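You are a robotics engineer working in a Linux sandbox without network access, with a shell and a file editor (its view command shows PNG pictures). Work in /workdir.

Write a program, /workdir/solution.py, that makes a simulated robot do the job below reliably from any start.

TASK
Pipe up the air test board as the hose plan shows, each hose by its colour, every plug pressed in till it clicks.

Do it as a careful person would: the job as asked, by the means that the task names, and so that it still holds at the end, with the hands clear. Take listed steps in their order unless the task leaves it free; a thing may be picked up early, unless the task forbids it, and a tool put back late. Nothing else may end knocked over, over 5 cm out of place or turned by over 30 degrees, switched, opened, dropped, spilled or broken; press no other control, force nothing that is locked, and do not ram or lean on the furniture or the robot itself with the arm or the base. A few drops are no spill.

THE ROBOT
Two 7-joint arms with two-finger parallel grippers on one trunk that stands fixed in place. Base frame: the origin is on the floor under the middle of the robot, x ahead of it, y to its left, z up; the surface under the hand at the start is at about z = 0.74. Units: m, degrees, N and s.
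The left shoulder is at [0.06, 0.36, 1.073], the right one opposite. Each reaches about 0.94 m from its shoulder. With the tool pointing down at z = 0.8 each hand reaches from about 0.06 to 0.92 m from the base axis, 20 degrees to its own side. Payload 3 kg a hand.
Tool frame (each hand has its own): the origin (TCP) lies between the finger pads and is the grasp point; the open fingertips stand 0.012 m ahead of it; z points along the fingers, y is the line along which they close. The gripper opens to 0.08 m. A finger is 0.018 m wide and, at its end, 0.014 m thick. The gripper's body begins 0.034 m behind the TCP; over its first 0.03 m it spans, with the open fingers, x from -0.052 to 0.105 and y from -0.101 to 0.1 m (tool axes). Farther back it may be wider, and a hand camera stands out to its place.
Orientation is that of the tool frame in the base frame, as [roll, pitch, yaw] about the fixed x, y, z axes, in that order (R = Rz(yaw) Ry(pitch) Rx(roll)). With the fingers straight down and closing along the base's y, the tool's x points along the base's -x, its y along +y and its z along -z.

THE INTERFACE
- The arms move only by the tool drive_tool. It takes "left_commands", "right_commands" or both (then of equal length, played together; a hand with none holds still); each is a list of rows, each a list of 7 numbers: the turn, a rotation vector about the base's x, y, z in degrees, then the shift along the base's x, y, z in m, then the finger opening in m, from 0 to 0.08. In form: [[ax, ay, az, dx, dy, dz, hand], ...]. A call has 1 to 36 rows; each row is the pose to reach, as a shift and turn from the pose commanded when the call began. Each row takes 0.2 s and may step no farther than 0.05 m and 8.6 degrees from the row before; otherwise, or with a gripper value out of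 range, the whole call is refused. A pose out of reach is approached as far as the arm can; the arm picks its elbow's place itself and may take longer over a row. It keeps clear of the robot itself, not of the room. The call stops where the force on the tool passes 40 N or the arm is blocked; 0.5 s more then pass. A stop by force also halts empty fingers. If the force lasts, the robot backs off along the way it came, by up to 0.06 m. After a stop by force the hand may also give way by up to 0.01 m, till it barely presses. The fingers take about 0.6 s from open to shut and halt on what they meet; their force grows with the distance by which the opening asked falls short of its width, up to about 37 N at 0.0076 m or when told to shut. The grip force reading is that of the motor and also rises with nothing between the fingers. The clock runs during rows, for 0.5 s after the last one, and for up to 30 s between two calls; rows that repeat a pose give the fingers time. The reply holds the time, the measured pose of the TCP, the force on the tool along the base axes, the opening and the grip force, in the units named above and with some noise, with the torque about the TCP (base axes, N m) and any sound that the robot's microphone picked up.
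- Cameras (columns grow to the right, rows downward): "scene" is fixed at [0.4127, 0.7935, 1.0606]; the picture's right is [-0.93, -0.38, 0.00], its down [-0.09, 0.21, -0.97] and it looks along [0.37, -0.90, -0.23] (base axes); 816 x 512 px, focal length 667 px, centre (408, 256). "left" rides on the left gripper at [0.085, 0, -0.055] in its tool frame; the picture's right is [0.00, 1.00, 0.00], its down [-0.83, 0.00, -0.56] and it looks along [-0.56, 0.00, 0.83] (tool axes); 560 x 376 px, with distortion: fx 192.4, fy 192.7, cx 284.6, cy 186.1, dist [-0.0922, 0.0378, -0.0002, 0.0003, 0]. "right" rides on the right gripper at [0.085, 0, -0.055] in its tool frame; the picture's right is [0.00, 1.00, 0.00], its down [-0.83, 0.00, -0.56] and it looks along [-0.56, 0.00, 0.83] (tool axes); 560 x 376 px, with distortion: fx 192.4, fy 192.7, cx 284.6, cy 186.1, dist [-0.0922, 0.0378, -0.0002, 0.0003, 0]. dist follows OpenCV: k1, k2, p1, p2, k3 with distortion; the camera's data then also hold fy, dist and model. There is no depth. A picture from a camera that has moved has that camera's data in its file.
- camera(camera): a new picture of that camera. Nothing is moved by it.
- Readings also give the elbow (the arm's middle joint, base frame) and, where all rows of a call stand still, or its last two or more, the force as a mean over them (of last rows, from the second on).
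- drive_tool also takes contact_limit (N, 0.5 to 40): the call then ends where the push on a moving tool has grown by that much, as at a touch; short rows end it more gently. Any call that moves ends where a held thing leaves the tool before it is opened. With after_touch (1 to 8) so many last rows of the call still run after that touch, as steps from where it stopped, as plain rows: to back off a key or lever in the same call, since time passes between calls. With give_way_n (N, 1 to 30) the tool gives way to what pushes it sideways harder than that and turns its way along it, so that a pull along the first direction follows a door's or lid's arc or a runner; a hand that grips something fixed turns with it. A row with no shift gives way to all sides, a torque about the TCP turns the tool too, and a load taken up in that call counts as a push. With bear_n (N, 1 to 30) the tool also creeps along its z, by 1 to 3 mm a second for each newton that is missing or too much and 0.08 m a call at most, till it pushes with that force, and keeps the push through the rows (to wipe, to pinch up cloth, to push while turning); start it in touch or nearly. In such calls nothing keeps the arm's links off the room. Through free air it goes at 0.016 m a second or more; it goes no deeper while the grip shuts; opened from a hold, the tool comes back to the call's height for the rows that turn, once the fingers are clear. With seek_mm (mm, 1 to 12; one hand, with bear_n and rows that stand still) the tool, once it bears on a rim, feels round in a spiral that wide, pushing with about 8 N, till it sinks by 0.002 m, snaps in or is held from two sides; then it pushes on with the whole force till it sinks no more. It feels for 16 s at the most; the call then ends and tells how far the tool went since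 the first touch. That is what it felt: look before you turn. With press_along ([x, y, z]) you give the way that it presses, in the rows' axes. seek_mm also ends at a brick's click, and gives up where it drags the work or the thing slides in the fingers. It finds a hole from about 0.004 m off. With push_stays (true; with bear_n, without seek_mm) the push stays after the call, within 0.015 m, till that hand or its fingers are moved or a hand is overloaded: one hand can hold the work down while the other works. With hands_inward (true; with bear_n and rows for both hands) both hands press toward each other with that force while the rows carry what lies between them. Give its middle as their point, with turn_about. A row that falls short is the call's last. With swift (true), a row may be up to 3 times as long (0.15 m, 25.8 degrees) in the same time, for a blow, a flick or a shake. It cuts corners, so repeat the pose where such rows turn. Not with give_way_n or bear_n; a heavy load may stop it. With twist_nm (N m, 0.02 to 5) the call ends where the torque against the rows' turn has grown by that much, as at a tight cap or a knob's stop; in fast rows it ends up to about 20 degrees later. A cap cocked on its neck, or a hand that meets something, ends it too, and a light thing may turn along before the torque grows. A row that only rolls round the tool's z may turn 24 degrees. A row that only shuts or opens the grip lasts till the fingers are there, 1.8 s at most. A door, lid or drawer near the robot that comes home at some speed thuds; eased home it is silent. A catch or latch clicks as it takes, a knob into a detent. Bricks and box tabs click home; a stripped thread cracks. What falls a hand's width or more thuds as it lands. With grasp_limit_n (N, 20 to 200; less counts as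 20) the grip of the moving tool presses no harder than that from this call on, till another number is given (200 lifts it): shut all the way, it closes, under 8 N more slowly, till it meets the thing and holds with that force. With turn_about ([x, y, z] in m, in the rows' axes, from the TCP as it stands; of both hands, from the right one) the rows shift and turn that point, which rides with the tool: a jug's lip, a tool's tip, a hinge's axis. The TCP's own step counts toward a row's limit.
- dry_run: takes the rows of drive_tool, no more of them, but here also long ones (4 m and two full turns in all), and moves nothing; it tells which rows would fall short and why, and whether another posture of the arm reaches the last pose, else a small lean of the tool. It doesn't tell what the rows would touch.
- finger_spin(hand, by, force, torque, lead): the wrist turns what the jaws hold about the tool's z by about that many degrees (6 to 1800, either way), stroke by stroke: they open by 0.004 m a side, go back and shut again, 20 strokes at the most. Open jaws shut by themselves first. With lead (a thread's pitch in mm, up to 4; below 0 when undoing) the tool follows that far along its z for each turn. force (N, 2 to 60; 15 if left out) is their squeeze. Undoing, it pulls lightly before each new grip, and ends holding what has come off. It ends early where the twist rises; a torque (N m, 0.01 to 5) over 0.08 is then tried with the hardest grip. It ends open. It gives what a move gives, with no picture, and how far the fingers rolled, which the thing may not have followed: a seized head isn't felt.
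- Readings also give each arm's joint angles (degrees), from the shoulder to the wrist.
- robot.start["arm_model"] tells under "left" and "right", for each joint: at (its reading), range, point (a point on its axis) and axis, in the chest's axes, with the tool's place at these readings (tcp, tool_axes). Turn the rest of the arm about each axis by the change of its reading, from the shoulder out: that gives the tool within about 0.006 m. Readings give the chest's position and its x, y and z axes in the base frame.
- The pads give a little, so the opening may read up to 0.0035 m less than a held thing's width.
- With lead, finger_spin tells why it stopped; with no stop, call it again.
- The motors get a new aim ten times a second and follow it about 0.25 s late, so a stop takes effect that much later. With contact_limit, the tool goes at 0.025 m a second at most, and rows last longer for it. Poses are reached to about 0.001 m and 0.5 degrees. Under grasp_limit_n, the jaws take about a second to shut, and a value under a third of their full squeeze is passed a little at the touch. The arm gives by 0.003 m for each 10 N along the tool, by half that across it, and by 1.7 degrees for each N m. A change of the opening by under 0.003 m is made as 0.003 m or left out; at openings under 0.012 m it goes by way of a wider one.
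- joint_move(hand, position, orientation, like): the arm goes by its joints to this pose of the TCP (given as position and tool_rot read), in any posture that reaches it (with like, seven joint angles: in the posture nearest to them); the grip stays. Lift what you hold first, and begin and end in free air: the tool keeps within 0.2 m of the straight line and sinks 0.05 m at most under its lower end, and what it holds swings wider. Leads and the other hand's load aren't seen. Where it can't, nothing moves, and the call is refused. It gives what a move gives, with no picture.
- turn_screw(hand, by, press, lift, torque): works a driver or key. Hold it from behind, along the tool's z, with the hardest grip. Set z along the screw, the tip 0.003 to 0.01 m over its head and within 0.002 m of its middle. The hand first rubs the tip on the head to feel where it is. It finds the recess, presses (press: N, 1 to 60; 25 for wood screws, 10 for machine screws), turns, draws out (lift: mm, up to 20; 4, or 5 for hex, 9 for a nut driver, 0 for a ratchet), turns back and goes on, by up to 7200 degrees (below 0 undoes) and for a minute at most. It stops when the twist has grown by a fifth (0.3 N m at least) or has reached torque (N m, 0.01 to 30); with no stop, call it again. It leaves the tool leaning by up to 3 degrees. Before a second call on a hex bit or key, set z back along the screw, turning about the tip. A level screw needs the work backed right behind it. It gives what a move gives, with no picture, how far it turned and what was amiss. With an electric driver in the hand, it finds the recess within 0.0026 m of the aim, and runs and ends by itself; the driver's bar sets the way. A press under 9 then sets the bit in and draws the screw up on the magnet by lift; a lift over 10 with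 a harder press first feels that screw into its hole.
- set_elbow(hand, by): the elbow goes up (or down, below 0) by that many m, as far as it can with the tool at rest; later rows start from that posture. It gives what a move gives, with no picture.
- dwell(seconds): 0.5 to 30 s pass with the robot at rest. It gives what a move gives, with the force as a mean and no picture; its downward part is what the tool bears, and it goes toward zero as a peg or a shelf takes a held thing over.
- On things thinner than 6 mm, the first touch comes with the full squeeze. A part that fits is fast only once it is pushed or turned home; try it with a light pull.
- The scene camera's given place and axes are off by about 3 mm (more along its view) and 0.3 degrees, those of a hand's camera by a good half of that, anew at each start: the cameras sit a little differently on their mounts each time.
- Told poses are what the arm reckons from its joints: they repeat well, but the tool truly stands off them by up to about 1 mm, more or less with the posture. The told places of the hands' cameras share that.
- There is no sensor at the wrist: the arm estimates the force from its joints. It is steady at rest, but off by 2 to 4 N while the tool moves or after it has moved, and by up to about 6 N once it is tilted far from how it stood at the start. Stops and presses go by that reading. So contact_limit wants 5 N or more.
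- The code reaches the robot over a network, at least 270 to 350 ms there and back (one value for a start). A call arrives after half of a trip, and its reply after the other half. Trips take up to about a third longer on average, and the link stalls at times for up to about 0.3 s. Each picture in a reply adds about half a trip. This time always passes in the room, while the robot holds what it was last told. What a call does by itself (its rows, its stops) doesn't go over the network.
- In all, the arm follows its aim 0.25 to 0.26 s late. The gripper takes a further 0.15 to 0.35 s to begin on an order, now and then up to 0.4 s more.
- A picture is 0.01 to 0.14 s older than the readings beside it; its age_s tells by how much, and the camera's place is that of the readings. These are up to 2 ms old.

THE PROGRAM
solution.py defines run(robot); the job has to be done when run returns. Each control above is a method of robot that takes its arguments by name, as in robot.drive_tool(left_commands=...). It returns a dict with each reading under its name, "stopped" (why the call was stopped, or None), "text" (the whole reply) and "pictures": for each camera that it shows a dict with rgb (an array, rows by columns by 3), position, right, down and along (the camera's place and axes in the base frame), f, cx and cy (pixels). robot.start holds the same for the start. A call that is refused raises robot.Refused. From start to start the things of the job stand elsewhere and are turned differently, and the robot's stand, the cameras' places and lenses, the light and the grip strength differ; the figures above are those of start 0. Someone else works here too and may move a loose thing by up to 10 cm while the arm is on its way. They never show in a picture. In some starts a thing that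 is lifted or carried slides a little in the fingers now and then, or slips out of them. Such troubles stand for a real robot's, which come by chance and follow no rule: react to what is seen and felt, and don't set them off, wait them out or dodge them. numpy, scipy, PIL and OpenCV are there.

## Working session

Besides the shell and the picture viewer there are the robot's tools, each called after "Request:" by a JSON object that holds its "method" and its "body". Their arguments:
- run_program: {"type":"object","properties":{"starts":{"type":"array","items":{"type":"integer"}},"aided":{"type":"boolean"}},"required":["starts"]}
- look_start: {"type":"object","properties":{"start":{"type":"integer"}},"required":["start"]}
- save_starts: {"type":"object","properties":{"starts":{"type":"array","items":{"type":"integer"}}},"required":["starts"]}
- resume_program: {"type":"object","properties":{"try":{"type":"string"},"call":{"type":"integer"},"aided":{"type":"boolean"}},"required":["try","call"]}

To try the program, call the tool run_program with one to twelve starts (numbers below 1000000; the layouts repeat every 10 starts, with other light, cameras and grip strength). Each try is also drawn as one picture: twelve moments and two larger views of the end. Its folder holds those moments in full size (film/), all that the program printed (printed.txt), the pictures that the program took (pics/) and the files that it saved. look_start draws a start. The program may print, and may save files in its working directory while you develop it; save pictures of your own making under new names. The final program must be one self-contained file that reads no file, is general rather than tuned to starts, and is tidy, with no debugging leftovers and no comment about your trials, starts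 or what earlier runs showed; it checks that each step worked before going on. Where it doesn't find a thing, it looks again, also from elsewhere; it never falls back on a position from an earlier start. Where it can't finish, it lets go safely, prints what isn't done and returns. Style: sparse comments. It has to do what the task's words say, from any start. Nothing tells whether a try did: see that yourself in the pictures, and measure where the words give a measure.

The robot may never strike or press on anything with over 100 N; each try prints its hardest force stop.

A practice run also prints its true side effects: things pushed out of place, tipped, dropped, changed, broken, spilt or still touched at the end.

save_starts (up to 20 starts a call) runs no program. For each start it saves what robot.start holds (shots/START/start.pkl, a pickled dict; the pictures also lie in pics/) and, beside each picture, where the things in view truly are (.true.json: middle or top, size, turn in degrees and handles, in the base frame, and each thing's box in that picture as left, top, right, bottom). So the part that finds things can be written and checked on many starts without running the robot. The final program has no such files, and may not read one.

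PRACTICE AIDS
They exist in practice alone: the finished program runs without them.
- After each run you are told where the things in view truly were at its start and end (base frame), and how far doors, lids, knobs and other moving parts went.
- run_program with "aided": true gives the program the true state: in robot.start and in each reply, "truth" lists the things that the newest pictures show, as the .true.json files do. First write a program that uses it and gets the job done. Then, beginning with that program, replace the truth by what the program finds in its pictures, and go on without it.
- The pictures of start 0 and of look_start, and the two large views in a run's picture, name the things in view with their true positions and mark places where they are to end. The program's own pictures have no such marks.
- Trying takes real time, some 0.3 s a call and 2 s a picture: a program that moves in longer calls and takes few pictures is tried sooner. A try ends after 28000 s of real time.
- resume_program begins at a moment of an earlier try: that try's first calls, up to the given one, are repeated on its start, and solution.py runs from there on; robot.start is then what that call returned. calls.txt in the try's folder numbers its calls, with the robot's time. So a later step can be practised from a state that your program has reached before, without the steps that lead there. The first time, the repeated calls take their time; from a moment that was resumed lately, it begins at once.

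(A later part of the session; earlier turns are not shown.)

View /workdir/v/a.png

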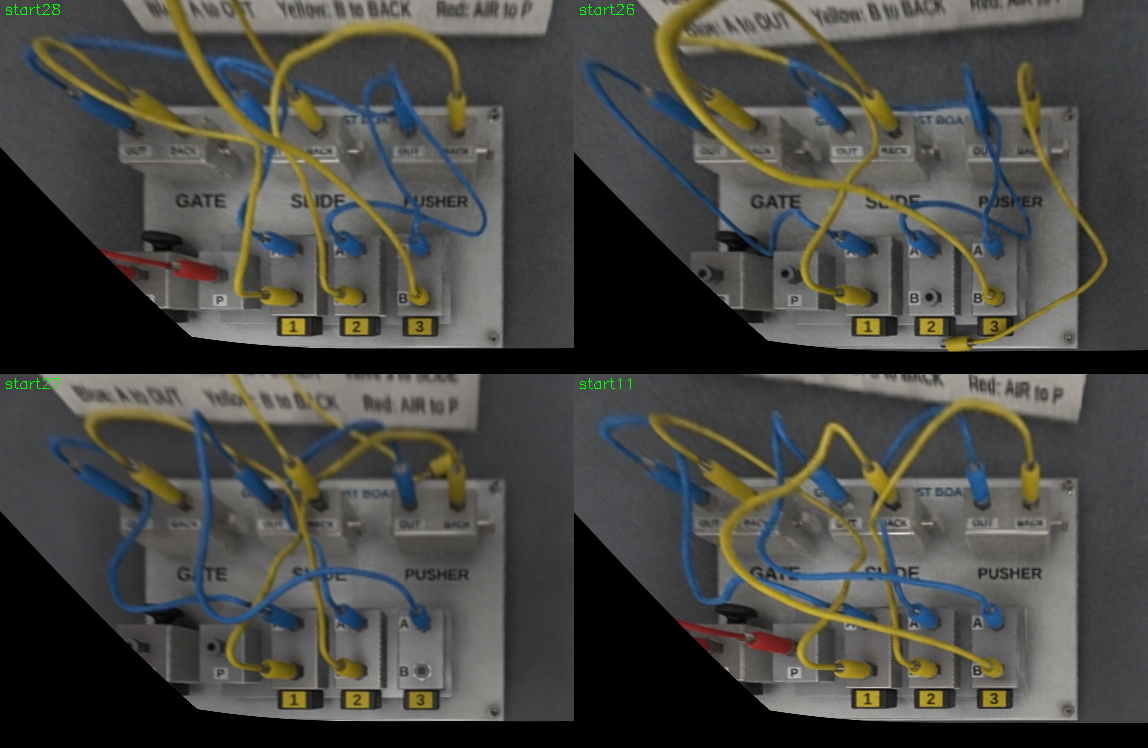

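```bash
cd /workdir; wc -l src/*.py; cat src/a_geometry.py src/c_motion.py
```

```text
  157 src/a_geometry.py
  348 src/b_vision.py
  211 src/c_motion.py
  497 src/d_job.py
 1213 total
"""Pipe up the air test board.

One hand lifts a hose by a plug, the other catches the plug that dangles, and each presses its
plug home: first the cylinder end, then the valve end.

A pose is (x, y, z, yaw, lean): the fingers close level, and point `lean` degrees from straight
down toward the heading `yaw`. A held plug stands upright when the lean equals its grip angle.
"""
import contextlib
import functools
import itertools
import re
from collections import Counter, namedtuple

import cv2
import numpy as np
from scipy.optimize import least_squares
from scipy.spatial.transform import Rotation

HANDS = ("left", "right")
OTHER = {"left": "right", "right": "left"}
SIDE = {"left": 1, "right": -1}
COLOURS = ("blue", "yellow", "red")
X, Y, Z = np.eye(3)
MM = 0.001
TABLE = 0.74

# The board's make, in mm from the mouth of port 1 B.
PORT_HEIGHT = 0.058
PORTS = {
    "1 A": (42, 0), "2 A": (42, -56), "3 A": (42, -112),
    "1 B": (0, 0), "2 B": (0, -56), "3 B": (0, -112),
    "GATE OUT": (148, 140), "SLIDE OUT": (148, 20), "PUSHER OUT": (148, -100),
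    "GATE BACK": (148, 98), "SLIDE BACK": (148, -22), "PUSHER BACK": (148, -142),
    "AIR": (20, 136), "P": (20, 66),
}
PLATE = (-48, 201, -192, 177, -58, -47)
ANVIL = (-13, 41, 46, 84, -58, -9)
BLOCKS = (
    PLATE, ANVIL, (-35, 55, -131, 22, -58, -9), (-25, 60, 110, 157, -58, -8),
    (121, 162, -178, 156, -58, -9),
)
SHEET = (0, 302, -211, 211, -150, 0)

# The plug's make, along its axis from the middle: tip, and the barrel's rims with their radii.
TIP = 0.0235
RIMS = ((0.0095, 0.0061), (0.0084, 0.007), (-0.0145, 0.007), (-0.0171, 0.005))
# Where colour meets metal, by the way to the metal and the rims that may form the edge.
BANDS = ((1, (*RIMS[:2], (0.0095, 0.003))), (-1, (*RIMS[2:], (-0.0171, 0.004))), (1, ((-TIP, 0.0033),)))
SEAT = 0.010
GRIP = np.array([-0.001, 0, 0.012])
FINGERTIP = np.array([0.009, 0, 0.012])
HANG = {"blue": 0.26, "yellow": 0.26, "red": 0.145}
LOOSE = 0.024

Plug = namedtuple("Plug", "at axis score")


class Trouble(Exception):
    """A step did not work out."""


class OutOfReach(Trouble):
    """A hand fell short of its pose."""


def unit(v):
    return v / np.linalg.norm(v, axis=-1, keepdims=True)


def heading(yaw):
    return np.array([np.cos(np.radians(yaw)), np.sin(np.radians(yaw)), 0.0])


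def yaw_of(v):
    return np.degrees(np.arctan2(v[1], v[0]))


def turned(vector):
    return cv2.Rodrigues(np.asarray(vector, float))[0]


def turn_of(matrix):
    return Rotation.from_matrix(matrix).as_rotvec()


def pose(at, yaw, lean):
    return np.array([*at, yaw, lean], float)


def shifted(p, by):
    return p + np.r_[by, 0, 0]


def axes_of(p):
    lean = np.radians(p[4])
    z = heading(p[3]) * np.sin(lean) - Z * np.cos(lean)
    y = heading(p[3] + 90)
    return np.stack([np.cross(y, z), y, z], 1)


def carrying(point, at, yaw, lean):
    """The pose that brings a point of the tool to a place."""
    p = pose(at, yaw, lean)
    return shifted(p, -axes_of(p) @ point)


def leaning(p, lean):
    return np.r_[p[:4], lean]


def wound(hand, yaw):
    """The heading as the wrist of that hand can wind to it."""
    return SIDE[hand] * ((SIDE[hand] * yaw + 150) % 360 - 150)


def grip_axis(angle):
    return np.array([np.sin(np.radians(angle)), 0.0, np.cos(np.radians(angle))])


def grip_angle(plug):
    return np.degrees(np.arctan2(plug.axis[0], plug.axis[2]))


def tip_of(plug):
    return plug.at + TIP * plug.axis


def grid(origin, across, up, us, vs):
    return origin + us[:, None, None] * across + vs[None, :, None] * up


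class Board:
    def __init__(self, x, y, z, yaw, tilt=0):
        self.origin = np.array([x, y, z])
        self.yaw = yaw
        self.axes = turned(Z * np.radians(yaw)) @ turned(-Y * np.radians(tilt))

    def at(self, x, y, z=0):
        return self.origin + self.axes @ np.array([x, y, z]) * MM

    def port(self, name):
        return self.at(*PORTS[name])

    def local(self, points):
        return (points - self.origin) @ self.axes / MM


class Sign(Board):
    """The hose plan, a drawing of the board on a leaning sheet; the origin is its foot."""

    def __init__(self, x, y, yaw):
        super().__init__(x, y, TABLE + 0.002, yaw, 60)

    def port(self, name):
        return self.at(*(PORTS[name] * np.array([0.9, 1.072]) + [92.7, 5.9]))


class Arm:
    """The arm's kinematics, to tell beforehand which poses it reaches."""

    def __init__(self, start, hand):
        model, chest = start["arm_model"][hand], np.array(start["chest position"])
        self.zero, self.limits = np.radians(model["at"]), np.radians(model["range"])
        self.points, self.axes = np.array(model["point"]) + chest, unit(np.array(model["axis"]))
        u, _, v = np.linalg.svd(np.array(model["tool_axes"]).T)
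        self.tool = np.array(model["tcp"]) + chest, u @ v
        self.home = pose((0.58, 0.46 * SIDE[hand], 1.03), 0, 0)
        self.posture = self.follow(self.zero, steps([pose(self.tool[0], 0, 0), self.home]))

    def forward(self, joints):
        turn, shift, points, axes = np.eye(3), np.zeros(3), [], []
        for point, axis, angle in zip(self.points, self.axes, joints - self.zero):
            points.append(turn @ point + shift)
            axes.append(turn @ axis)
            turn = turn @ turned(axis * angle)
            shift = points[-1] - turn @ point
        at = turn @ self.tool[0] + shift
        return at, turn @ self.tool[1], np.vstack([np.cross(axes, at - np.array(points)).T, np.transpose(axes)])

    def follow(self, joints, path):
        """The joint angles at the end of the path; None if it leads out of reach."""
        low, high = self.limits.T + np.radians([[3], [-3]])
        low[3] = np.radians(40)
        for p in path:
            for _ in range(4):
                at, axes, slope = self.forward(joints)
                error = np.r_[p[:3] - at, cv2.Rodrigues(axes_of(p) @ axes.T)[0].ravel()]
                change = np.zeros(7)
                for _ in range(2):
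                    free = slope * ((joints + change).clip(low, high) == joints + change)
                    change = (joints + change).clip(low, high) - joints
                    change += free.T @ np.linalg.solve(free @ free.T + 1e-4 * np.eye(6), error - slope @ change)
                joints = (joints + change).clip(low, high)
            if np.linalg.norm(error) > 0.004:
                return None
        return joints

    def reaches(self, *poses):
        return self.follow(self.posture, steps([self.home, *poses], 0.05, 10)) is not None

    def eased(self, p):
        """The pose with a lean at which the wrist travels easily."""
        return leaning(p, np.clip(15 + 220 * (np.linalg.norm((p[:3] - self.points[0])[:2]) - 0.74), 15, 45))


def span_of(a, b, step, turn):
    return max(np.linalg.norm(b[:3] - a[:3]) / step, np.linalg.norm(b[3:] - a[3:]) / turn)


def steps(poses, step=0.02, turn=5):
    path = []
    for a, b in zip(poses, poses[1:]):
        count = max(1, int(np.ceil(span_of(a, b, step, turn))))
        path += [a + (b - a) * k / count for k in range(1, count + 1)]
    return path


@functools.lru_cache
def hand_shell(opening):
    """Points on the hand's surface, in the tool's axes."""
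    points = []
    for box in hand_boxes(opening):
        pitch = 3.5 if box[1] < 11 and box[0] > -11 else 7 if box[4] > -100 else 14
        lines = [np.linspace(a, b, int((b - a) / pitch) + 2) for a, b in box.reshape(3, 2)]
        cells = np.stack(np.meshgrid(*lines), -1).reshape(-1, 3)
        points.append(cells[np.any((cells == box[::2]) | (cells == box[1::2]), 1)])
    for a, b in (((75, -58), (93, -46)), ((93, -46), (109, -66)), ((109, -66), (92, -80)), ((75, -58), (30, -90))):
        points += [[(x, y, z) for y in (-12.5, -6, 0, 6, 12.5)] for x, z in np.linspace(a, b, 7)]
    return np.concatenate(points) * MM


def box_gap(points, boxes):
    """Least distance of the points from the boxes; below 0 inside."""
    boxes = np.array(boxes, float)
    out = np.maximum(boxes[:, ::2] - points[:, None], points[:, None] - boxes[:, 1::2])
    return np.min(np.linalg.norm(out.clip(0), axis=2) + out.max(2).clip(None, 0))


def hands_gap(*hands):
    """Least distance in mm between two hands, each given as (pose, opening)."""
    hands = [(p, round(max(opening, 0.013), 3)) for p, opening in hands]
    return min(box_gap((hand_shell(mine)[::3] @ axes_of(p).T + p[:3] - q[:3]) @ axes_of(q) / MM,
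                       [*hand_boxes(theirs), (30, 109, -13, 13, -95, -46)])
               for (p, mine), (q, theirs) in itertools.permutations(hands))


class Hands:
    """Both hands: their commanded poses, what they hold, and their cameras."""

    def __init__(self, robot):
        self.robot, self.reading = robot, robot.start
        self.arms = {h: Arm(robot.start, h) for h in HANDS}
        self.aim = {h: self.measured(h) for h in HANDS}
        self.opening = {h: min(0.08, self.width(h)) for h in HANDS}
        self.held = dict.fromkeys(HANDS)
        self.heard = Counter()
        self.errors = {h: np.zeros(6) for h in HANDS}

    def measured(self, hand):
        axes = Rotation.from_euler("xyz", self.reading[hand + "_tool_rot"], degrees=True).as_matrix()
        return np.array(self.reading[hand + "_position"]), axes

    def width(self, hand):
        return self.reading[hand + "_grip_width"]

    def force(self, hand):
        return np.array(self.reading[hand + "_contact_force"])

    def joints(self, hand):
        return np.radians(self.reading[hand + "_joint angles"])

    def pose(self, hand):
        at, axes = self.aim[hand]
        yaw = wound(hand, yaw_of(np.cross(axes[:, 1], Z)))
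        return pose(at, yaw, np.degrees(np.arctan2(axes[:, 2] @ heading(yaw), -axes[2, 2])))

    def resync(self, hand):
        """After a stop the arm's aim is only roughly known: take it from where the hand rests."""
        (at, axes), (aim, aim_axes) = self.measured(hand), self.aim[hand]
        if np.linalg.norm(at - aim) > 0.0016 or np.linalg.norm(turn_of(axes @ aim_axes.T)) > 0.02:
            self.aim[hand] = at, axes

    def look(self, hand):
        picture = self.robot.camera(camera=hand)["pictures"][hand]
        self.resync(hand)
        blinds = [(*self.measured(h), self.width(h)) for h in HANDS]
        return View(picture, hand, blinds).correct(self.errors[hand])

    def move(self, *legs, gently=False):
        """Run the legs one after the other. A leg maps hands to poses, and may give `step` (m a row),
        `smooth`, `grip` (hand: opening) and `wait` (rows at its end). A gentle move stops at a touch."""
        now, grips, rows = {h: self.pose(h) for h in HANDS}, dict(self.opening), []
        used = [h for h in HANDS if any(h in leg or h in leg.get("grip", ()) for leg in legs)]
        for leg in legs:
            grips = {**grips, **leg.get("grip", {})}
            to = {h: leg.get(h, now[h]) for h in used}
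            span = max(span_of(now[h], to[h], leg.get("step", 0.04), 7) for h in used)
            smooth = leg.get("smooth", False)
            count = max(1, int(np.ceil(span * (1.5 if smooth else 1))))
            for k in [*range(1, count + 1), *[count] * leg.get("wait", 0)]:
                share = 3 * (k / count) ** 2 - 2 * (k / count) ** 3 if smooth else k / count
                rows.append({h: (now[h] + (to[h] - now[h]) * share, grips[h]) for h in used})
            now.update(to)
        self.check_path(rows)
        while rows:
            rows = self.send(rows, {"contact_limit": 15} if gently else {})

    def check_path(self, rows):
        hands = {h: (self.pose(h), self.opening[h]) for h in HANDS}
        least = min(5, hands_gap(*hands.values()) - 1)
        for row in rows:
            hands.update(row)
            if hands_gap(*hands.values()) < least:
                raise OutOfReach("the hands would meet")

    def send(self, rows, limits):
        """Drive as many of the rows as fit in one call, and give back the rest."""
        commands = {h: [np.zeros(7)] for h in rows[0]}
        count = 0
        for row in rows[:36]:
            new = {h: np.r_[np.degrees(turn_of(axes_of(p) @ self.aim[h][1].T)), p[:3] - self.aim[h][0], grip]
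                   for h, (p, grip) in row.items()}
            if count and any(np.linalg.norm((new[h] - commands[h][-1])[:3]) > 8.4 for h in row):
                break
            for h in row:
                commands[h].append(new[h])
            count += 1
        commands = {h + "_commands": np.array(c[1:]).tolist() for h, c in commands.items()}
        self.take(self.robot.drive_tool(**commands, **limits))
        stopped, short = self.reading["stopped"], []
        for h, (p, grip) in rows[count - 1].items():
            if "out of reach" in self.reading["text"] and np.linalg.norm(self.measured(h)[0] - p[:3]) > 0.002:
                short.append(h)
            self.aim[h] = self.measured(h) if stopped or h in short else (p[:3], axes_of(p))
            self.opening[h] = 0.0 if self.held[h] else min(0.08, self.width(h)) if stopped else grip
        self.check_grips()
        if stopped:
            raise Trouble(stopped)
        if short:
            raise OutOfReach(f"the {short[0]} hand fell short")
        return rows[count:]

    def take(self, reading):
        self.reading = reading
        for line in reading["text"].split("\n"):
            if line.startswith("heard"):
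                self.heard.update(re.findall(r"\w+", line))

    def check_grips(self):
        """A grip with score 0 still holds the hose, but not squarely by a plug."""
        before = dict(self.held)
        for h, grip in before.items():
            if grip and self.width(h) < 0.0012:
                self.held[h] = None
            elif grip and grip.score and not 0.0105 < self.width(h) < 0.015:
                self.held[h] = grip._replace(score=0)
        if any(self.held[h] is not before[h] for h in HANDS):
            raise Trouble("a plug slipped in the fingers")

    def unwind(self, hand):
        """With the hand at home, bring the elbow and wrist back to their usual posture."""
        arm = self.arms[hand]
        if np.abs(self.joints(hand) - arm.posture).max() > np.radians(12):
            self.take(self.robot.joint_move(hand=hand, position=arm.home[:3].tolist(), orientation=[180, 0, 180],
                                            like=np.degrees(arm.posture).tolist()))
            self.aim[hand] = self.measured(hand)
```

```bash
cd /workdir; cat src/d_job.py
```

```text
class Job:
    def __init__(self, robot):
        self.hands = Hands(robot)
        self.arms, self.held, self.move = self.hands.arms, self.hands.held, self.hands.move
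        self.board = self.sign = self.link = self.unlatched = None
        self.plan, self.seated = [], set()

    def room(self, p, opening=LOOSE, ports=None):
        """Least distance in mm of a hand from the table, the board, the sign and the plugs in these ports."""
        points = p[:3] + hand_shell(opening) @ axes_of(p).T
        plugs = [(x - r, x + r, y - r, y + r, -9, top)
                 for x, y in map(PORTS.get, self.seated if ports is None else ports) for r, top in ((7, 27), (3, 42))]
        return min(box_gap(self.board.local(points), [*BLOCKS, *plugs]), box_gap(self.sign.local(points), [SHEET]),
                   (points[:, 2].min() - TABLE) / MM + 6)

    def go_home(self, *hands):
        now = {h: self.hands.pose(h) for h in hands}
        now = {h: p for h, p in now.items() if span_of(p, self.arms[h].home, 0.005, 2) > 1}
        if now:
            self.move({h: leaning(shifted(p, Z * max(0, 1.0 - p[2]) + 0.07 * SIDE[h] * Y), min(p[4], self.arms[h].eased(p)[4]))
                       for h, p in now.items()},
                      {h: self.arms[h].home for h in now})
        for h in now:
            self.hands.unwind(h)

    def look_round(self, x, y, z, yaw, lean, opening=0.08):
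        poses = {h: pose(self.board.at(x, SIDE[h] * y - 7, z), self.board.yaw + SIDE[h] * yaw, lean) for h in HANDS}
        used = [h for h in HANDS if self.arms[h].reaches(leaning(poses[h], min(lean, 15)), poses[h])]
        if used:
            self.move({**{h: poses[h] for h in used}, "grip": dict.fromkeys(used, opening), "wait": 1})
        return [self.hands.look(h) for h in used]

    def survey(self):
        """Find the board, true up the hand cameras on it, and read the plan."""
        hands = self.hands
        self.board = spot_board([View(picture) for picture in hands.robot.start["pictures"].values()])
        for dx, dy, dz in ((0, 0, 0), (-30, 30, 40), (20, 10, 20)):
            above = self.look_round(60 + dx, 135 + dy, 135 + dz, 0, 5)
            self.board = spot_board(above) if above else self.board
            ahead = self.look_round(100 + dx, 135 + dy, 165 + dz, -10, 45)
            self.go_home(*HANDS)
            aside = self.look_round(50 + dx, 350 + dy, 120 + dz, 90, -34)
            board, errors = self.board, hands.errors
            for reach in (0.007, 0.003):
                board, errors, matches = adjust(above + ahead + aside, board, errors, reach)
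            if matches >= 18 and ahead:
                self.board, hands.errors = board, errors
                self.sign = spot_sign(ahead, board)
                self.plan = read_plan(ahead, self.sign)
                if 2 * len(self.plan) == len(PORTS):
                    return
        raise Trouble("the board and its plan could not be made out")

    def grasps(self, hand, view, colour, plug):
        """Ways to take a lying plug, or failing that its hose: (cost, pose, opening, grip)."""
        clutter = np.max([view.purity(c) for c in COLOURS], 0)
        across = np.cross(Z, plug.axis)
        for lean, back, price in ((-45, 0, 0), (-20, 0, 30), (0, 0, 30), (0, 0.05, 45), (0, 0.07, 47), (0, 0.09, 49)):
            at = plug.at - (back or 0.004) * plug.axis
            if back:
                line = np.r_[at[:2], TABLE + 0.003] + np.arange(-10, 11)[:, None] * MM * across
                on = view.sample(view.purity(colour), line) > 0.5
                if not 2 < on.sum() < 10:
                    continue
                at = line[on].mean(0)
            for twist, aside in itertools.product((0,) if back else range(-30, 31, 10), (0, 0.002, -0.002)):
                yaw = wound(hand, yaw_of(-plug.axis) + twist)
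                opening = 0.013 if back else round(0.022 + 0.0002 * abs(twist), 3)
                height = 0.0015 + 0.012 * np.cos(np.radians(lean)) - 0.009 * np.sin(np.radians(lean))
                middle = at + aside * across
                p = pose(np.r_[middle[:2], TABLE + height] - heading(yaw) * lean * 0.004 / 45, yaw, lean)
                finger = opening / 2 + np.arange(0, 15) * MM
                marks = grid(middle, heading(yaw), heading(yaw + 90), np.arange(-11, 16) * MM, np.r_[finger, -finger])
                crowd = np.mean(view.sample(clutter, marks) > 0.65)
                cost = price + 0.2 * abs(twist) + 500 * abs(aside) + 250 * crowd + 10 * abs(at[0] - 0.7)
                yield cost, p, opening, Plug(GRIP, grip_axis(90 + lean), 0 if back else 1)

    def best_grasp(self, choices):
        """The cheapest of (cost, pose, opening, grip, hand, ...) that has room and is in reach."""
        for choice in sorted(choices, key=lambda c: c[0]):
            p, opening, hand = choice[1], choice[2], choice[4]
            if self.room(p, opening) > 5 and self.arms[hand].reaches(shifted(p, 0.1 * Z), p):
                return choice
        return None

    def fetch(self, links):
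        """Pick a hose for one of these links off the table."""
        self.link = links[0]
        for x, y, z in ((60, 410, 150), (-20, 350, 190), (110, 480, 190), (60, 270, 190)):
            choices = []
            for view in self.look_round(x, y, z, 90, -34):
                for rank, colour in enumerate(dict.fromkeys(link[0] for link in links)):
                    for plug in lying_plugs(view, colour, view.at, 0.35):
                        extra = 12 * rank + 25 * (1 - uncovered(view, colour, plug))
                        choices += [(cost + extra, *rest, view.hand, colour, plug)
                                    for cost, *rest in self.grasps(view.hand, view, colour, plug)]
            choice = self.best_grasp(choices)
            if choice:
                break
        else:
            raise Trouble(f"no {links[0][0]} hose was found in reach")
        _, p, opening, _, hand, colour, plug = choice
        self.link = next(link for link in links if link[0] == colour)
        self.go_home(OTHER[hand])
        for _ in range(3):
            self.move({hand: shifted(p, 0.06 * Z), "grip": {hand: opening + 0.008}, "wait": 1})
            view = self.hands.look(hand)
            near = [q for q in lying_plugs(view, colour, plug.at, 0.1) if np.linalg.norm(q.at - plug.at) < 0.012]
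            choice = self.best_grasp((*way, hand) for q in near for way in self.grasps(hand, view, colour, q))
            if not choice:
                raise Trouble(f"the {colour} hose is not where it lay")
            steady, (_, p, opening, grip, _), plug = span_of(p, choice[1], 0.008, 12) < 1, choice, near[0]
            if steady:
                break
        self.move({hand: shifted(p, 0.025 * Z), "grip": {hand: opening}, "wait": 1}, {hand: p, "step": 0.008, "wait": 1})
        self.close(hand, grip)

    def close(self, hand, grip):
        self.move({"grip": {hand: 0.0}, "wait": 3})
        width = self.hands.width(hand)
        if not (0.0105 < width < 0.015 if grip.score else 0.0012 < width < 0.007):
            self.move({"grip": {hand: LOOSE}, "wait": 2})
            raise Trouble(f"the {hand} hand missed its plug")
        self.held[hand] = grip

    def station(self, hand):
        """Where a hand holds up the hose so that the free plug hangs beside the board."""
        side = SIDE[hand]
        low = np.array([0.67, side * min(0.27, side * self.board.at(0, side * 290)[1]), 0.93])
        lean = min(45, grip_angle(self.held[hand]))
        return pose(low + HANG[self.link[0]] * Z - 0.045 * heading(-70 * side), -70 * side, lean), low

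    def hoist(self, hand):
        """Lift the hose straight up till it hangs free, and carry it to the station."""
        now, (high, _) = self.hands.pose(hand), self.station(hand)
        if span_of(now, high, 0.01, 3) < 1:
            return
        self.go_home(OTHER[hand])
        if box_gap(self.board.local(now[None, :3]) * [1, 1, 0], [PLATE]) < 60:
            up = pose((0.68, now[1], high[2]), now[3], 15)
            self.move({hand: up}, gently=True)
            self.move({hand: leaning(high, 15), "step": 0.02}, {hand: high, "smooth": True})
        else:
            up = shifted(now, 0.1 * Z)
            middle = pose(np.r_[(now[:2] + high[:2]) / 2, max(up[2], high[2] - 0.12)], (now[3] + high[3]) / 2, 0)
            self.move({hand: up, "step": 0.025}, {hand: middle, "step": 0.03},
                      {hand: leaning(high, 10), "step": 0.03}, {hand: high, "smooth": True})

    def catch(self, hand):
        """Hang the hose from the other hand, and take the free plug with this one."""
        holder, colour = OTHER[hand], self.link[0]
        self.hoist(holder)
        low, yaw = self.station(holder)[1], 50 * SIDE[holder]
        for aside, back in ((0.08, 0.09), (0.11, 0.14), (0.03, 0.14)):
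            p = shifted(carrying(GRIP, low, yaw, 47), 0.04 * Z - back * heading(yaw) + aside * heading(yaw - 90 * SIDE[holder]))
            self.move({hand: self.arms[hand].eased(p), "grip": {hand: 0.05}}, {hand: p, "wait": 4})
            first = self.hands.look(hand)
            found = hanging_plugs(first, colour, low, 0.12)
            if found:
                break
        else:
            raise Trouble(f"the free {colour} plug was not seen")
        plug = min(found, key=lambda q: q.at[2])
        self.move({hand: shifted(carrying(GRIP, plug.at, yaw, 47), -0.05 * heading(yaw)), "wait": 2})
        last = None
        for _ in range(6):
            second = self.hands.look(hand)
            found = hanging_plugs(second, colour, plug.at, 0.05)
            if found and last and np.linalg.norm(np.cross(found[0].at - last[0].at, unit(plug.at - second.at))) < 0.0008:
                break
            last = found
            self.move({"grip": {hand: 0.05}, "wait": 2})
        if not found:
            raise Trouble(f"the free {colour} plug was lost from sight")
        loose = firmness(np.eye(3), (0.02, 0.02, 0.02)), firmness(np.eye(3), (0.15, 0.15, 0.15))
        plug = max((fit_plug([first, second], colour, q, *loose) for q in (found[0], found[0]._replace(axis=plug.axis))),
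                   key=lambda q: q.score)
        plug = plug if plug.score > 0.7 else found[0]
        slant = np.degrees(np.arctan2(plug.axis @ heading(yaw), -plug.axis[2]))
        lean = np.clip(47 + slant, 30, 60)
        self.move({hand: carrying(GRIP, plug.at, yaw, lean), "step": 0.015, "grip": {hand: 0.036}, "wait": 1})
        self.close(hand, Plug(GRIP, grip_axis(lean - slant), 1))

    def abreast(self, at):
        half = 0.06 if self.link[0] == "red" else 0.08
        return {h: pose(at + half * SIDE[h] * Y, -80 * SIDE[h], 15) for h in HANDS}

    def let_go(self, hand):
        """Let this hand's end of the hose hang from the other hand."""
        high, _ = self.station(OTHER[hand])
        now = [self.hands.pose(h) for h in HANDS]
        apart = self.abreast(np.r_[0.68, (now[0][1] + now[1][1]) / 2, 1.03])
        if abs(now[0][2] - now[1][2]) < 0.13:
            self.move(apart, {OTHER[hand]: leaning(high, 15),
                              hand: apart[hand] + np.r_[high[:3] - apart[OTHER[hand]][:3] - 0.03 * Z, 0, 0]})
        self.held[hand] = None
        p = self.hands.pose(hand)
        self.move({"grip": {hand: 0.05}, "wait": 4}, {hand: shifted(p, -0.1 * heading(p[3]))}, {OTHER[hand]: high})

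    def beside(self, hand, work, at):
        """The pose in which the other hand waits and watches while this one works at a place."""
        other, side = OTHER[hand], -SIDE[hand]
        opening, gap = (0.0, 12) if self.held[other] else (0.08, 30)
        spots = [(70, 120, 120, 80, 32), (20, 125, 120, 70, 40), (-10, 130, 120, 60, 40), (-40, 130, 120, 50, 40),
                 (-70, 130, 120, 40, 40)][1 if self.board.local(at)[0] > 100 else 0:]
        if self.held[other] and self.link[0] == "red":
            spots = [(70, 45, 95, 95, 25), (70, 45, 95, 85, 25)]
        for x, y, z, yaw, lean in spots:
            p = pose(at + self.board.axes @ np.array([x, side * y, z]) * MM, self.board.yaw - side * yaw, lean)
            while min(hands_gap((p, opening), (shifted(work, up * Z), LOOSE)) for up in (-0.04, 0, 0.025)) < gap:
                p = shifted(p, 0.005 * side * Y)
            if self.arms[other].reaches(shifted(p, 0.1 * Z), p):
                break
        return p

    def bring(self, hand, p, at):
        """Bring a hand from above to a pose near a place; the other hand goes along or goes home."""
        other, arm = OTHER[hand], self.arms[hand]
        now = {h: self.hands.pose(h) for h in HANDS}
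        goal = {hand: p, other: self.beside(hand, p, at)} if self.held[other] else {hand: p}
        if span_of(now[hand], p, 0.05, 14) < 1:
            return self.move({**goal, "wait": 1}, gently=True)
        tethered = self.held[hand] and self.seated & set(self.link)
        level = at[2] + (0.1 if tethered and self.link[0] == "red" else 0.14)
        over = np.r_[p[:2], max(level, p[2]), p[3:]]
        rise = max(0, level - now[hand][2]) * Z
        if self.held[other]:
            both = {hand: arm.eased(over), other: shifted(goal[other], (over[2] - p[2]) * Z + 0.03 * SIDE[other] * Y)}
            if span_of(now[hand], p, 0.3, 60) < 1 and max(q[2] for q in now.values()) < 1.05:
                legs = [{h: shifted(now[h], rise) for h in HANDS}, both]
            else:
                self.move(self.abreast(np.r_[0.68, (now[hand][1] + now[other][1] + at[1]) / 3, 1.03]), both)
                legs = []
        else:
            self.go_home(other)
            start = shifted(now[hand], rise)
            legs = [{hand: start}, {hand: arm.eased(start)}, {hand: arm.eased(over)}]
            if not self.held[hand]:
                self.move(*legs)
                legs = []
        self.move(*legs, {hand: over}, {**goal, "wait": 1}, gently=True)

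    def watch(self, hand, at):
        """Bring the free hand's camera to where it sees this hand's plug from the side."""
        other = OTHER[hand]
        p = self.beside(hand, self.hands.pose(hand), at)
        if not self.held[other] and span_of(self.hands.pose(other), p, 0.03, 10) > 1:
            with contextlib.suppress(OutOfReach):
                self.move({other: leaning(shifted(p, 0.08 * Z + 0.07 * SIDE[other] * Y), 15), "grip": {other: 0.08}},
                          {other: p, "step": 0.02, "wait": 1})

    def port_yaw(self, hand, name, plug):
        """The heading with the most room at the port, or None if this grip leaves none."""
        options = []
        inward = -SIDE[hand] * (40 if self.link[0] == "red" else 25 if PORTS[name][0] > 100 else 10)
        for yaw in range(-40, 41, 5):
            p = carrying(plug.at, self.board.port(name) + SEAT * Z, self.board.yaw + yaw, grip_angle(plug))
            room = self.room(p, LOOSE, self.seated - {name})
            if room > 4:
                options.append((min(room, 12) - 0.08 * abs(yaw - inward), p))
        for _, p in sorted(options, key=lambda o: -o[0]):
            if self.arms[hand].reaches(self.arms[hand].eased(shifted(p, 0.15 * Z)), shifted(p, 0.11 * Z), p):
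                return p[3]
        return None

    def pivot(self, hand):
        """Swing the plug into line with the fingers by pushing its stem against a block."""
        plug, board, angle = self.held[hand], self.board, 15
        swung = Plug(plug.at + 0.0105 * (grip_axis(angle) - plug.axis), grip_axis(angle), plug.score)
        face, middle, top = ANVIL[1], PORTS["P"][1], ANVIL[5]
        start = carrying(tip_of(plug), board.at(face + 8, middle, top - 8), board.yaw, 10)
        end = carrying(tip_of(swung), board.at(face + 1, middle, top - 8), board.yaw, 10)
        self.bring(hand, shifted(start, 0.035 * Z), board.at(face, middle))
        self.move({hand: start, "step": 0.012}, {hand: end, "step": 0.004, "wait": 2},
                  {hand: shifted(end, 0.008 * board.axes[:, 0])}, {hand: shifted(end, 0.04 * Z + 0.008 * board.axes[:, 0])})
        self.held[hand] = swung

    def measure(self, hand, name):
        """See how the plug sits in the fingers, against the port mouths round it."""
        colour, port, plug = self.link[0], self.board.port(name), self.held[hand]
        views = [anchor(self.hands.look(h), self.board, PORTS.keys() - self.seated, port) for h in HANDS]
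        at, axes = self.hands.measured(hand)
        firm = firmness(axes.T, (0.003, 0.001, 0.003)), firmness(axes.T, (0.12, 0.005, 0.12))
        fits = []
        for slide, swing in itertools.product((0, 0.005, -0.005), (0, 18, -18, 40)):
            axis = grip_axis(grip_angle(plug) + swing)
            guess = Plug(at + axes @ (plug.at + (0.0105 + slide) * axis - 0.0105 * plug.axis), axes @ axis, 0)
            fits.append(fit_plug(views, colour, guess, *firm))
            if fits[0].score > 0.8:
                break
        fit = max(fits, key=lambda f: f.score - 0.08 * (f is not fits[0]))
        if fit.score > 0.45:
            fit = centred(views[HANDS.index(hand)], colour, fit, axes[:, 1])
            self.held[hand] = Plug((fit.at - at) @ axes, fit.axis @ axes, fit.score)
        return fit.score > 0.45

    def insert(self, hand, name):
        port, height, pivots = self.board.port(name), 0.025, 0
        offsets = [(0, 0), (0, 0), (-2, 0), (2, 0), (0, 2), (0, -2)]
        for _ in range(10):
            plug = self.held[hand]
            yaw = self.port_yaw(hand, name, plug)
            if yaw is None and grip_angle(plug) > 20 and pivots < 2:
                self.pivot(hand)
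                pivots += 1
                continue
            if yaw is None or not offsets or height > 0.07:
                break
            self.bring(hand, carrying(tip_of(plug), port + height * Z, yaw, grip_angle(plug)), port)
            self.watch(hand, port)
            if not self.measure(hand, name):
                height += 0.02
            elif abs(grip_angle(self.held[hand]) - grip_angle(plug)) < 8 and self.enter(hand, name, yaw, *offsets.pop(0)):
                return self.press(hand, name)
        self.held[hand] = self.held[hand]._replace(score=0)
        raise Trouble(f"this grip does not bring the plug into port {name}")

    def depth(self, hand, name):
        at, axes = self.hands.measured(hand)
        return (self.board.port(name) - at - axes @ tip_of(self.held[hand]))[2]

    def enter(self, hand, name, yaw, ahead, aside):
        """Dip the plug's tip at the mouth, so many mm off the aim, and tell whether it went in."""
        plug, aim = self.held[hand], self.board.port(name) + MM * (ahead * heading(yaw) + aside * heading(yaw + 90))
        mouth = carrying(tip_of(plug), aim, yaw, grip_angle(plug))
        self.move({hand: shifted(mouth, 0.004 * Z), "step": 0.008, "wait": 1},
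                  {hand: shifted(mouth, -0.009 * Z), "step": 0.004, "wait": 1})
        if self.depth(hand, name) > 0.003:
            return True
        self.move({hand: shifted(mouth, 0.01 * Z), "step": 0.008})
        return False

    def push(self, hand, start, *forces):
        """Push straight down, harder by stages and at last with a wiggle, and tell whether it clicked.

        The arm yields outward under the load, so it aims inward."""
        hands = self.hands
        way = -Z - 0.2 * unit((start[:3] - self.arms[hand].points[0]) * [1, 1, 0])
        clicks, reach = hands.heard["snap"], 0.0155
        for force in (*forces, 0):
            end = shifted(start, reach * way)
            self.move({hand: end, "step": 0.004, "wait": 2})
            if hands.heard["snap"] > clicks:
                return True
            reach += np.clip((force - hands.force(hand)[2]) / 1500, 0, 0.005)
        self.move(*[{hand: shifted(end, 0.003 * heading(yaw)), "step": 0.002} for yaw in (0, 180, 90, 270)], {hand: end, "wait": 1})
        return hands.heard["snap"] > clicks

    def play(self, hand, p):
        """How far the hand goes to and fro sideways; a plug in its port holds it."""
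        side, ends = heading(p[3] + 90), []
        for way in (1, -1):
            self.move({hand: shifted(p, 0.0035 * way * side), "wait": 2})
            ends.append(self.hands.measured(hand)[0] @ side)
        self.move({hand: p})
        return ends[0] - ends[1]

    def press(self, hand, name):
        """Press an entered plug home by its barrel, or else with the fingertips on its shoulder."""
        hands, port = self.hands, self.board.port(name)

        def slack():
            return np.r_[hands.measured(hand)[0], hands.pose(hand)[3:]]

        def release():
            self.move({hand: slack(), "step": 0.006}, {"grip": {hand: LOOSE}, "wait": 4})

        start = np.r_[slack()[:2], hands.pose(hand)[2:]]
        clicked = self.push(hand, start, 26)
        if not clicked and self.play(hand, shifted(slack(), 0.001 * Z)) > 0.0055:
            raise Trouble(f"the plug went beside port {name}")
        self.seated.add(name)
        self.held[hand], self.unlatched = None, None if clicked else name
        release()
        if not clicked:
            start = carrying(FINGERTIP, port + (TIP - RIMS[-1][0] - 0.0085) * Z, *start[3:])
            self.move({hand: start, "step": 0.008, "wait": 1}, {"grip": {hand: 0.0}, "wait": 4})
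            if self.push(hand, start, 28, 32):
                self.unlatched = None
            release()
        p = hands.pose(hand)
        clear = shifted(p, -0.035 * axes_of(p)[:, 2])
        self.move({hand: clear}, {hand: shifted(clear, (-0.06, 0.05 * SIDE[hand], 0.11))}, gently=True)
        if self.unlatched:
            raise Trouble(f"the plug did not click into {name}")

    def unplug(self, name):
        """Take a plug out again, to get hold of its hose."""
        hand, port = self.hand_for(name), self.board.port(name)
        hand = OTHER[hand] if self.held[hand] else hand
        ways = [(self.port_yaw(hand, name, Plug(GRIP, grip_axis(angle), 1)), angle) for angle in (47, 30, 14)]
        yaw, angle = next(((yaw, angle) for yaw, angle in ways if yaw is not None), (self.board.yaw, 14))
        p = carrying(GRIP, port + (SEAT + 0.002) * Z, yaw, angle)
        self.move({"grip": {hand: LOOSE}})
        self.bring(hand, shifted(p, -0.045 * axes_of(p)[:, 2]), port)
        self.move({hand: p, "step": 0.01, "wait": 1})
        try:
            self.close(hand, Plug(GRIP + 0.002 * grip_axis(angle), grip_axis(angle), 1))
        finally:
            self.seated.remove(name)
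            self.unlatched = None
        self.move({hand: shifted(p, 0.03 * Z), "step": 0.004}, {hand: shifted(p, 0.05 * Z)})

    def inspect(self):
        """Look the board over, and strike off each port that stands open."""
        self.hands.heard["pop"] = 0
        self.go_home(*HANDS)
        for view in self.look_round(70, 135, 175, 0, 5) + self.look_round(80, 150, 175, -70, 20):
            self.seated -= find_mouths(view, self.board, self.seated, 0.002).keys()
        self.go_home(*HANDS)

    def lay_down(self):
        """Put the held hose out of the hands."""
        holders = [h for h in HANDS if self.held[h]]
        try:
            if len(holders) == 2:
                self.let_go(holders.pop())
            for hand in holders:
                p = self.hands.pose(hand)
                if self.seated & set(self.link):
                    p[2] = self.board.origin[2] + 0.08
                else:
                    self.hoist(hand)
                    high, low = self.station(hand)
                    self.move({hand: leaning(high, 10)})
                    p = pose((0.68, low[1] + 0.2 * SIDE[hand], TABLE + 0.035), 0, 0)
                self.move({hand: p}, gently=True)
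        finally:
            self.held.update(dict.fromkeys(HANDS))
            self.move({"grip": dict.fromkeys(HANDS, 0.05), "wait": 4})

    def back_off(self):
        """Lift the hands clear of the work."""
        now = {h: self.hands.pose(h) for h in HANDS}
        rise = self.board.origin[2] + (0.08 if any(self.held.values()) else 0.16) - min(p[2] for p in now.values())
        self.move({"grip": {h: max(LOOSE, self.hands.opening[h]) for h in HANDS if not self.held[h]}, "wait": 3})
        self.move({h: shifted(p, max(0, rise) * Z) for h, p in now.items()}, gently=True)
        self.go_home(*[h for h in HANDS if not self.held[h]])

    def hand_for(self, name):
        """The first port takes the hand on whose side it lies, the second port the other hand."""
        _, first, second = self.link
        lead = self.board.port(first)[1] - (self.board.port(second)[1] if PORTS[first][0] == PORTS[second][0] else 0)
        hand = "left" if lead > 0 else "right"
        return hand if name == first else OTHER[hand]

    def due(self, todo):
        """Blue goes before the yellow of the same cylinder, whose plug would be in the way; red goes last."""
        blue = {link[1].split()[0] for link in todo if link[0] == "blue"}
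        return [link for link in todo if link[0] == "blue" or link[0] == "yellow" and link[1].split()[0] not in blue] or todo

    def step(self, todo):
        holders = [h for h in HANDS if self.held[h]]
        rough = [h for h in holders if not self.held[h].score]
        if not holders and self.hands.heard["pop"]:
            return self.inspect()
        if not holders:
            self.link = next((link for link in todo if self.seated & set(link)), None)
        if not self.link:
            return self.fetch(self.due(todo))
        placed = [name for name in self.link[1:] if name in self.seated]
        if self.unlatched or placed and (rough or not holders):
            self.unplug(self.unlatched or placed[0])
        elif placed:
            self.insert(holders[0], next(name for name in self.link[1:] if name not in placed))
            self.go_home(*HANDS)
            if not self.todo():
                self.inspect()
        elif len(holders) == 1:
            self.catch(OTHER[holders[0]])
        elif rough:
            self.let_go(rough[0])
        else:
            self.insert(self.hand_for(self.link[1]), self.link[1])

    def todo(self):
        return [link for link in self.plan if self.unlatched in link or not self.seated >= set(link[1:])]

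    def work(self):
        self.survey()
        troubles, faults = Counter(), (Trouble, self.hands.robot.Refused)
        while todo := [link for link in self.todo() if troubles[link] < 9]:
            try:
                self.step(todo)
            except faults as trouble:
                print(f"{trouble}; trying again"[:120])
                troubles[self.link] += 1
                remedies = [self.back_off] + [self.lay_down, self.back_off] * (troubles[self.link] % 3 == 0)
                for remedy in remedies:
                    with contextlib.suppress(*faults):
                        remedy()


def run(robot):
    Job(robot).work()
```

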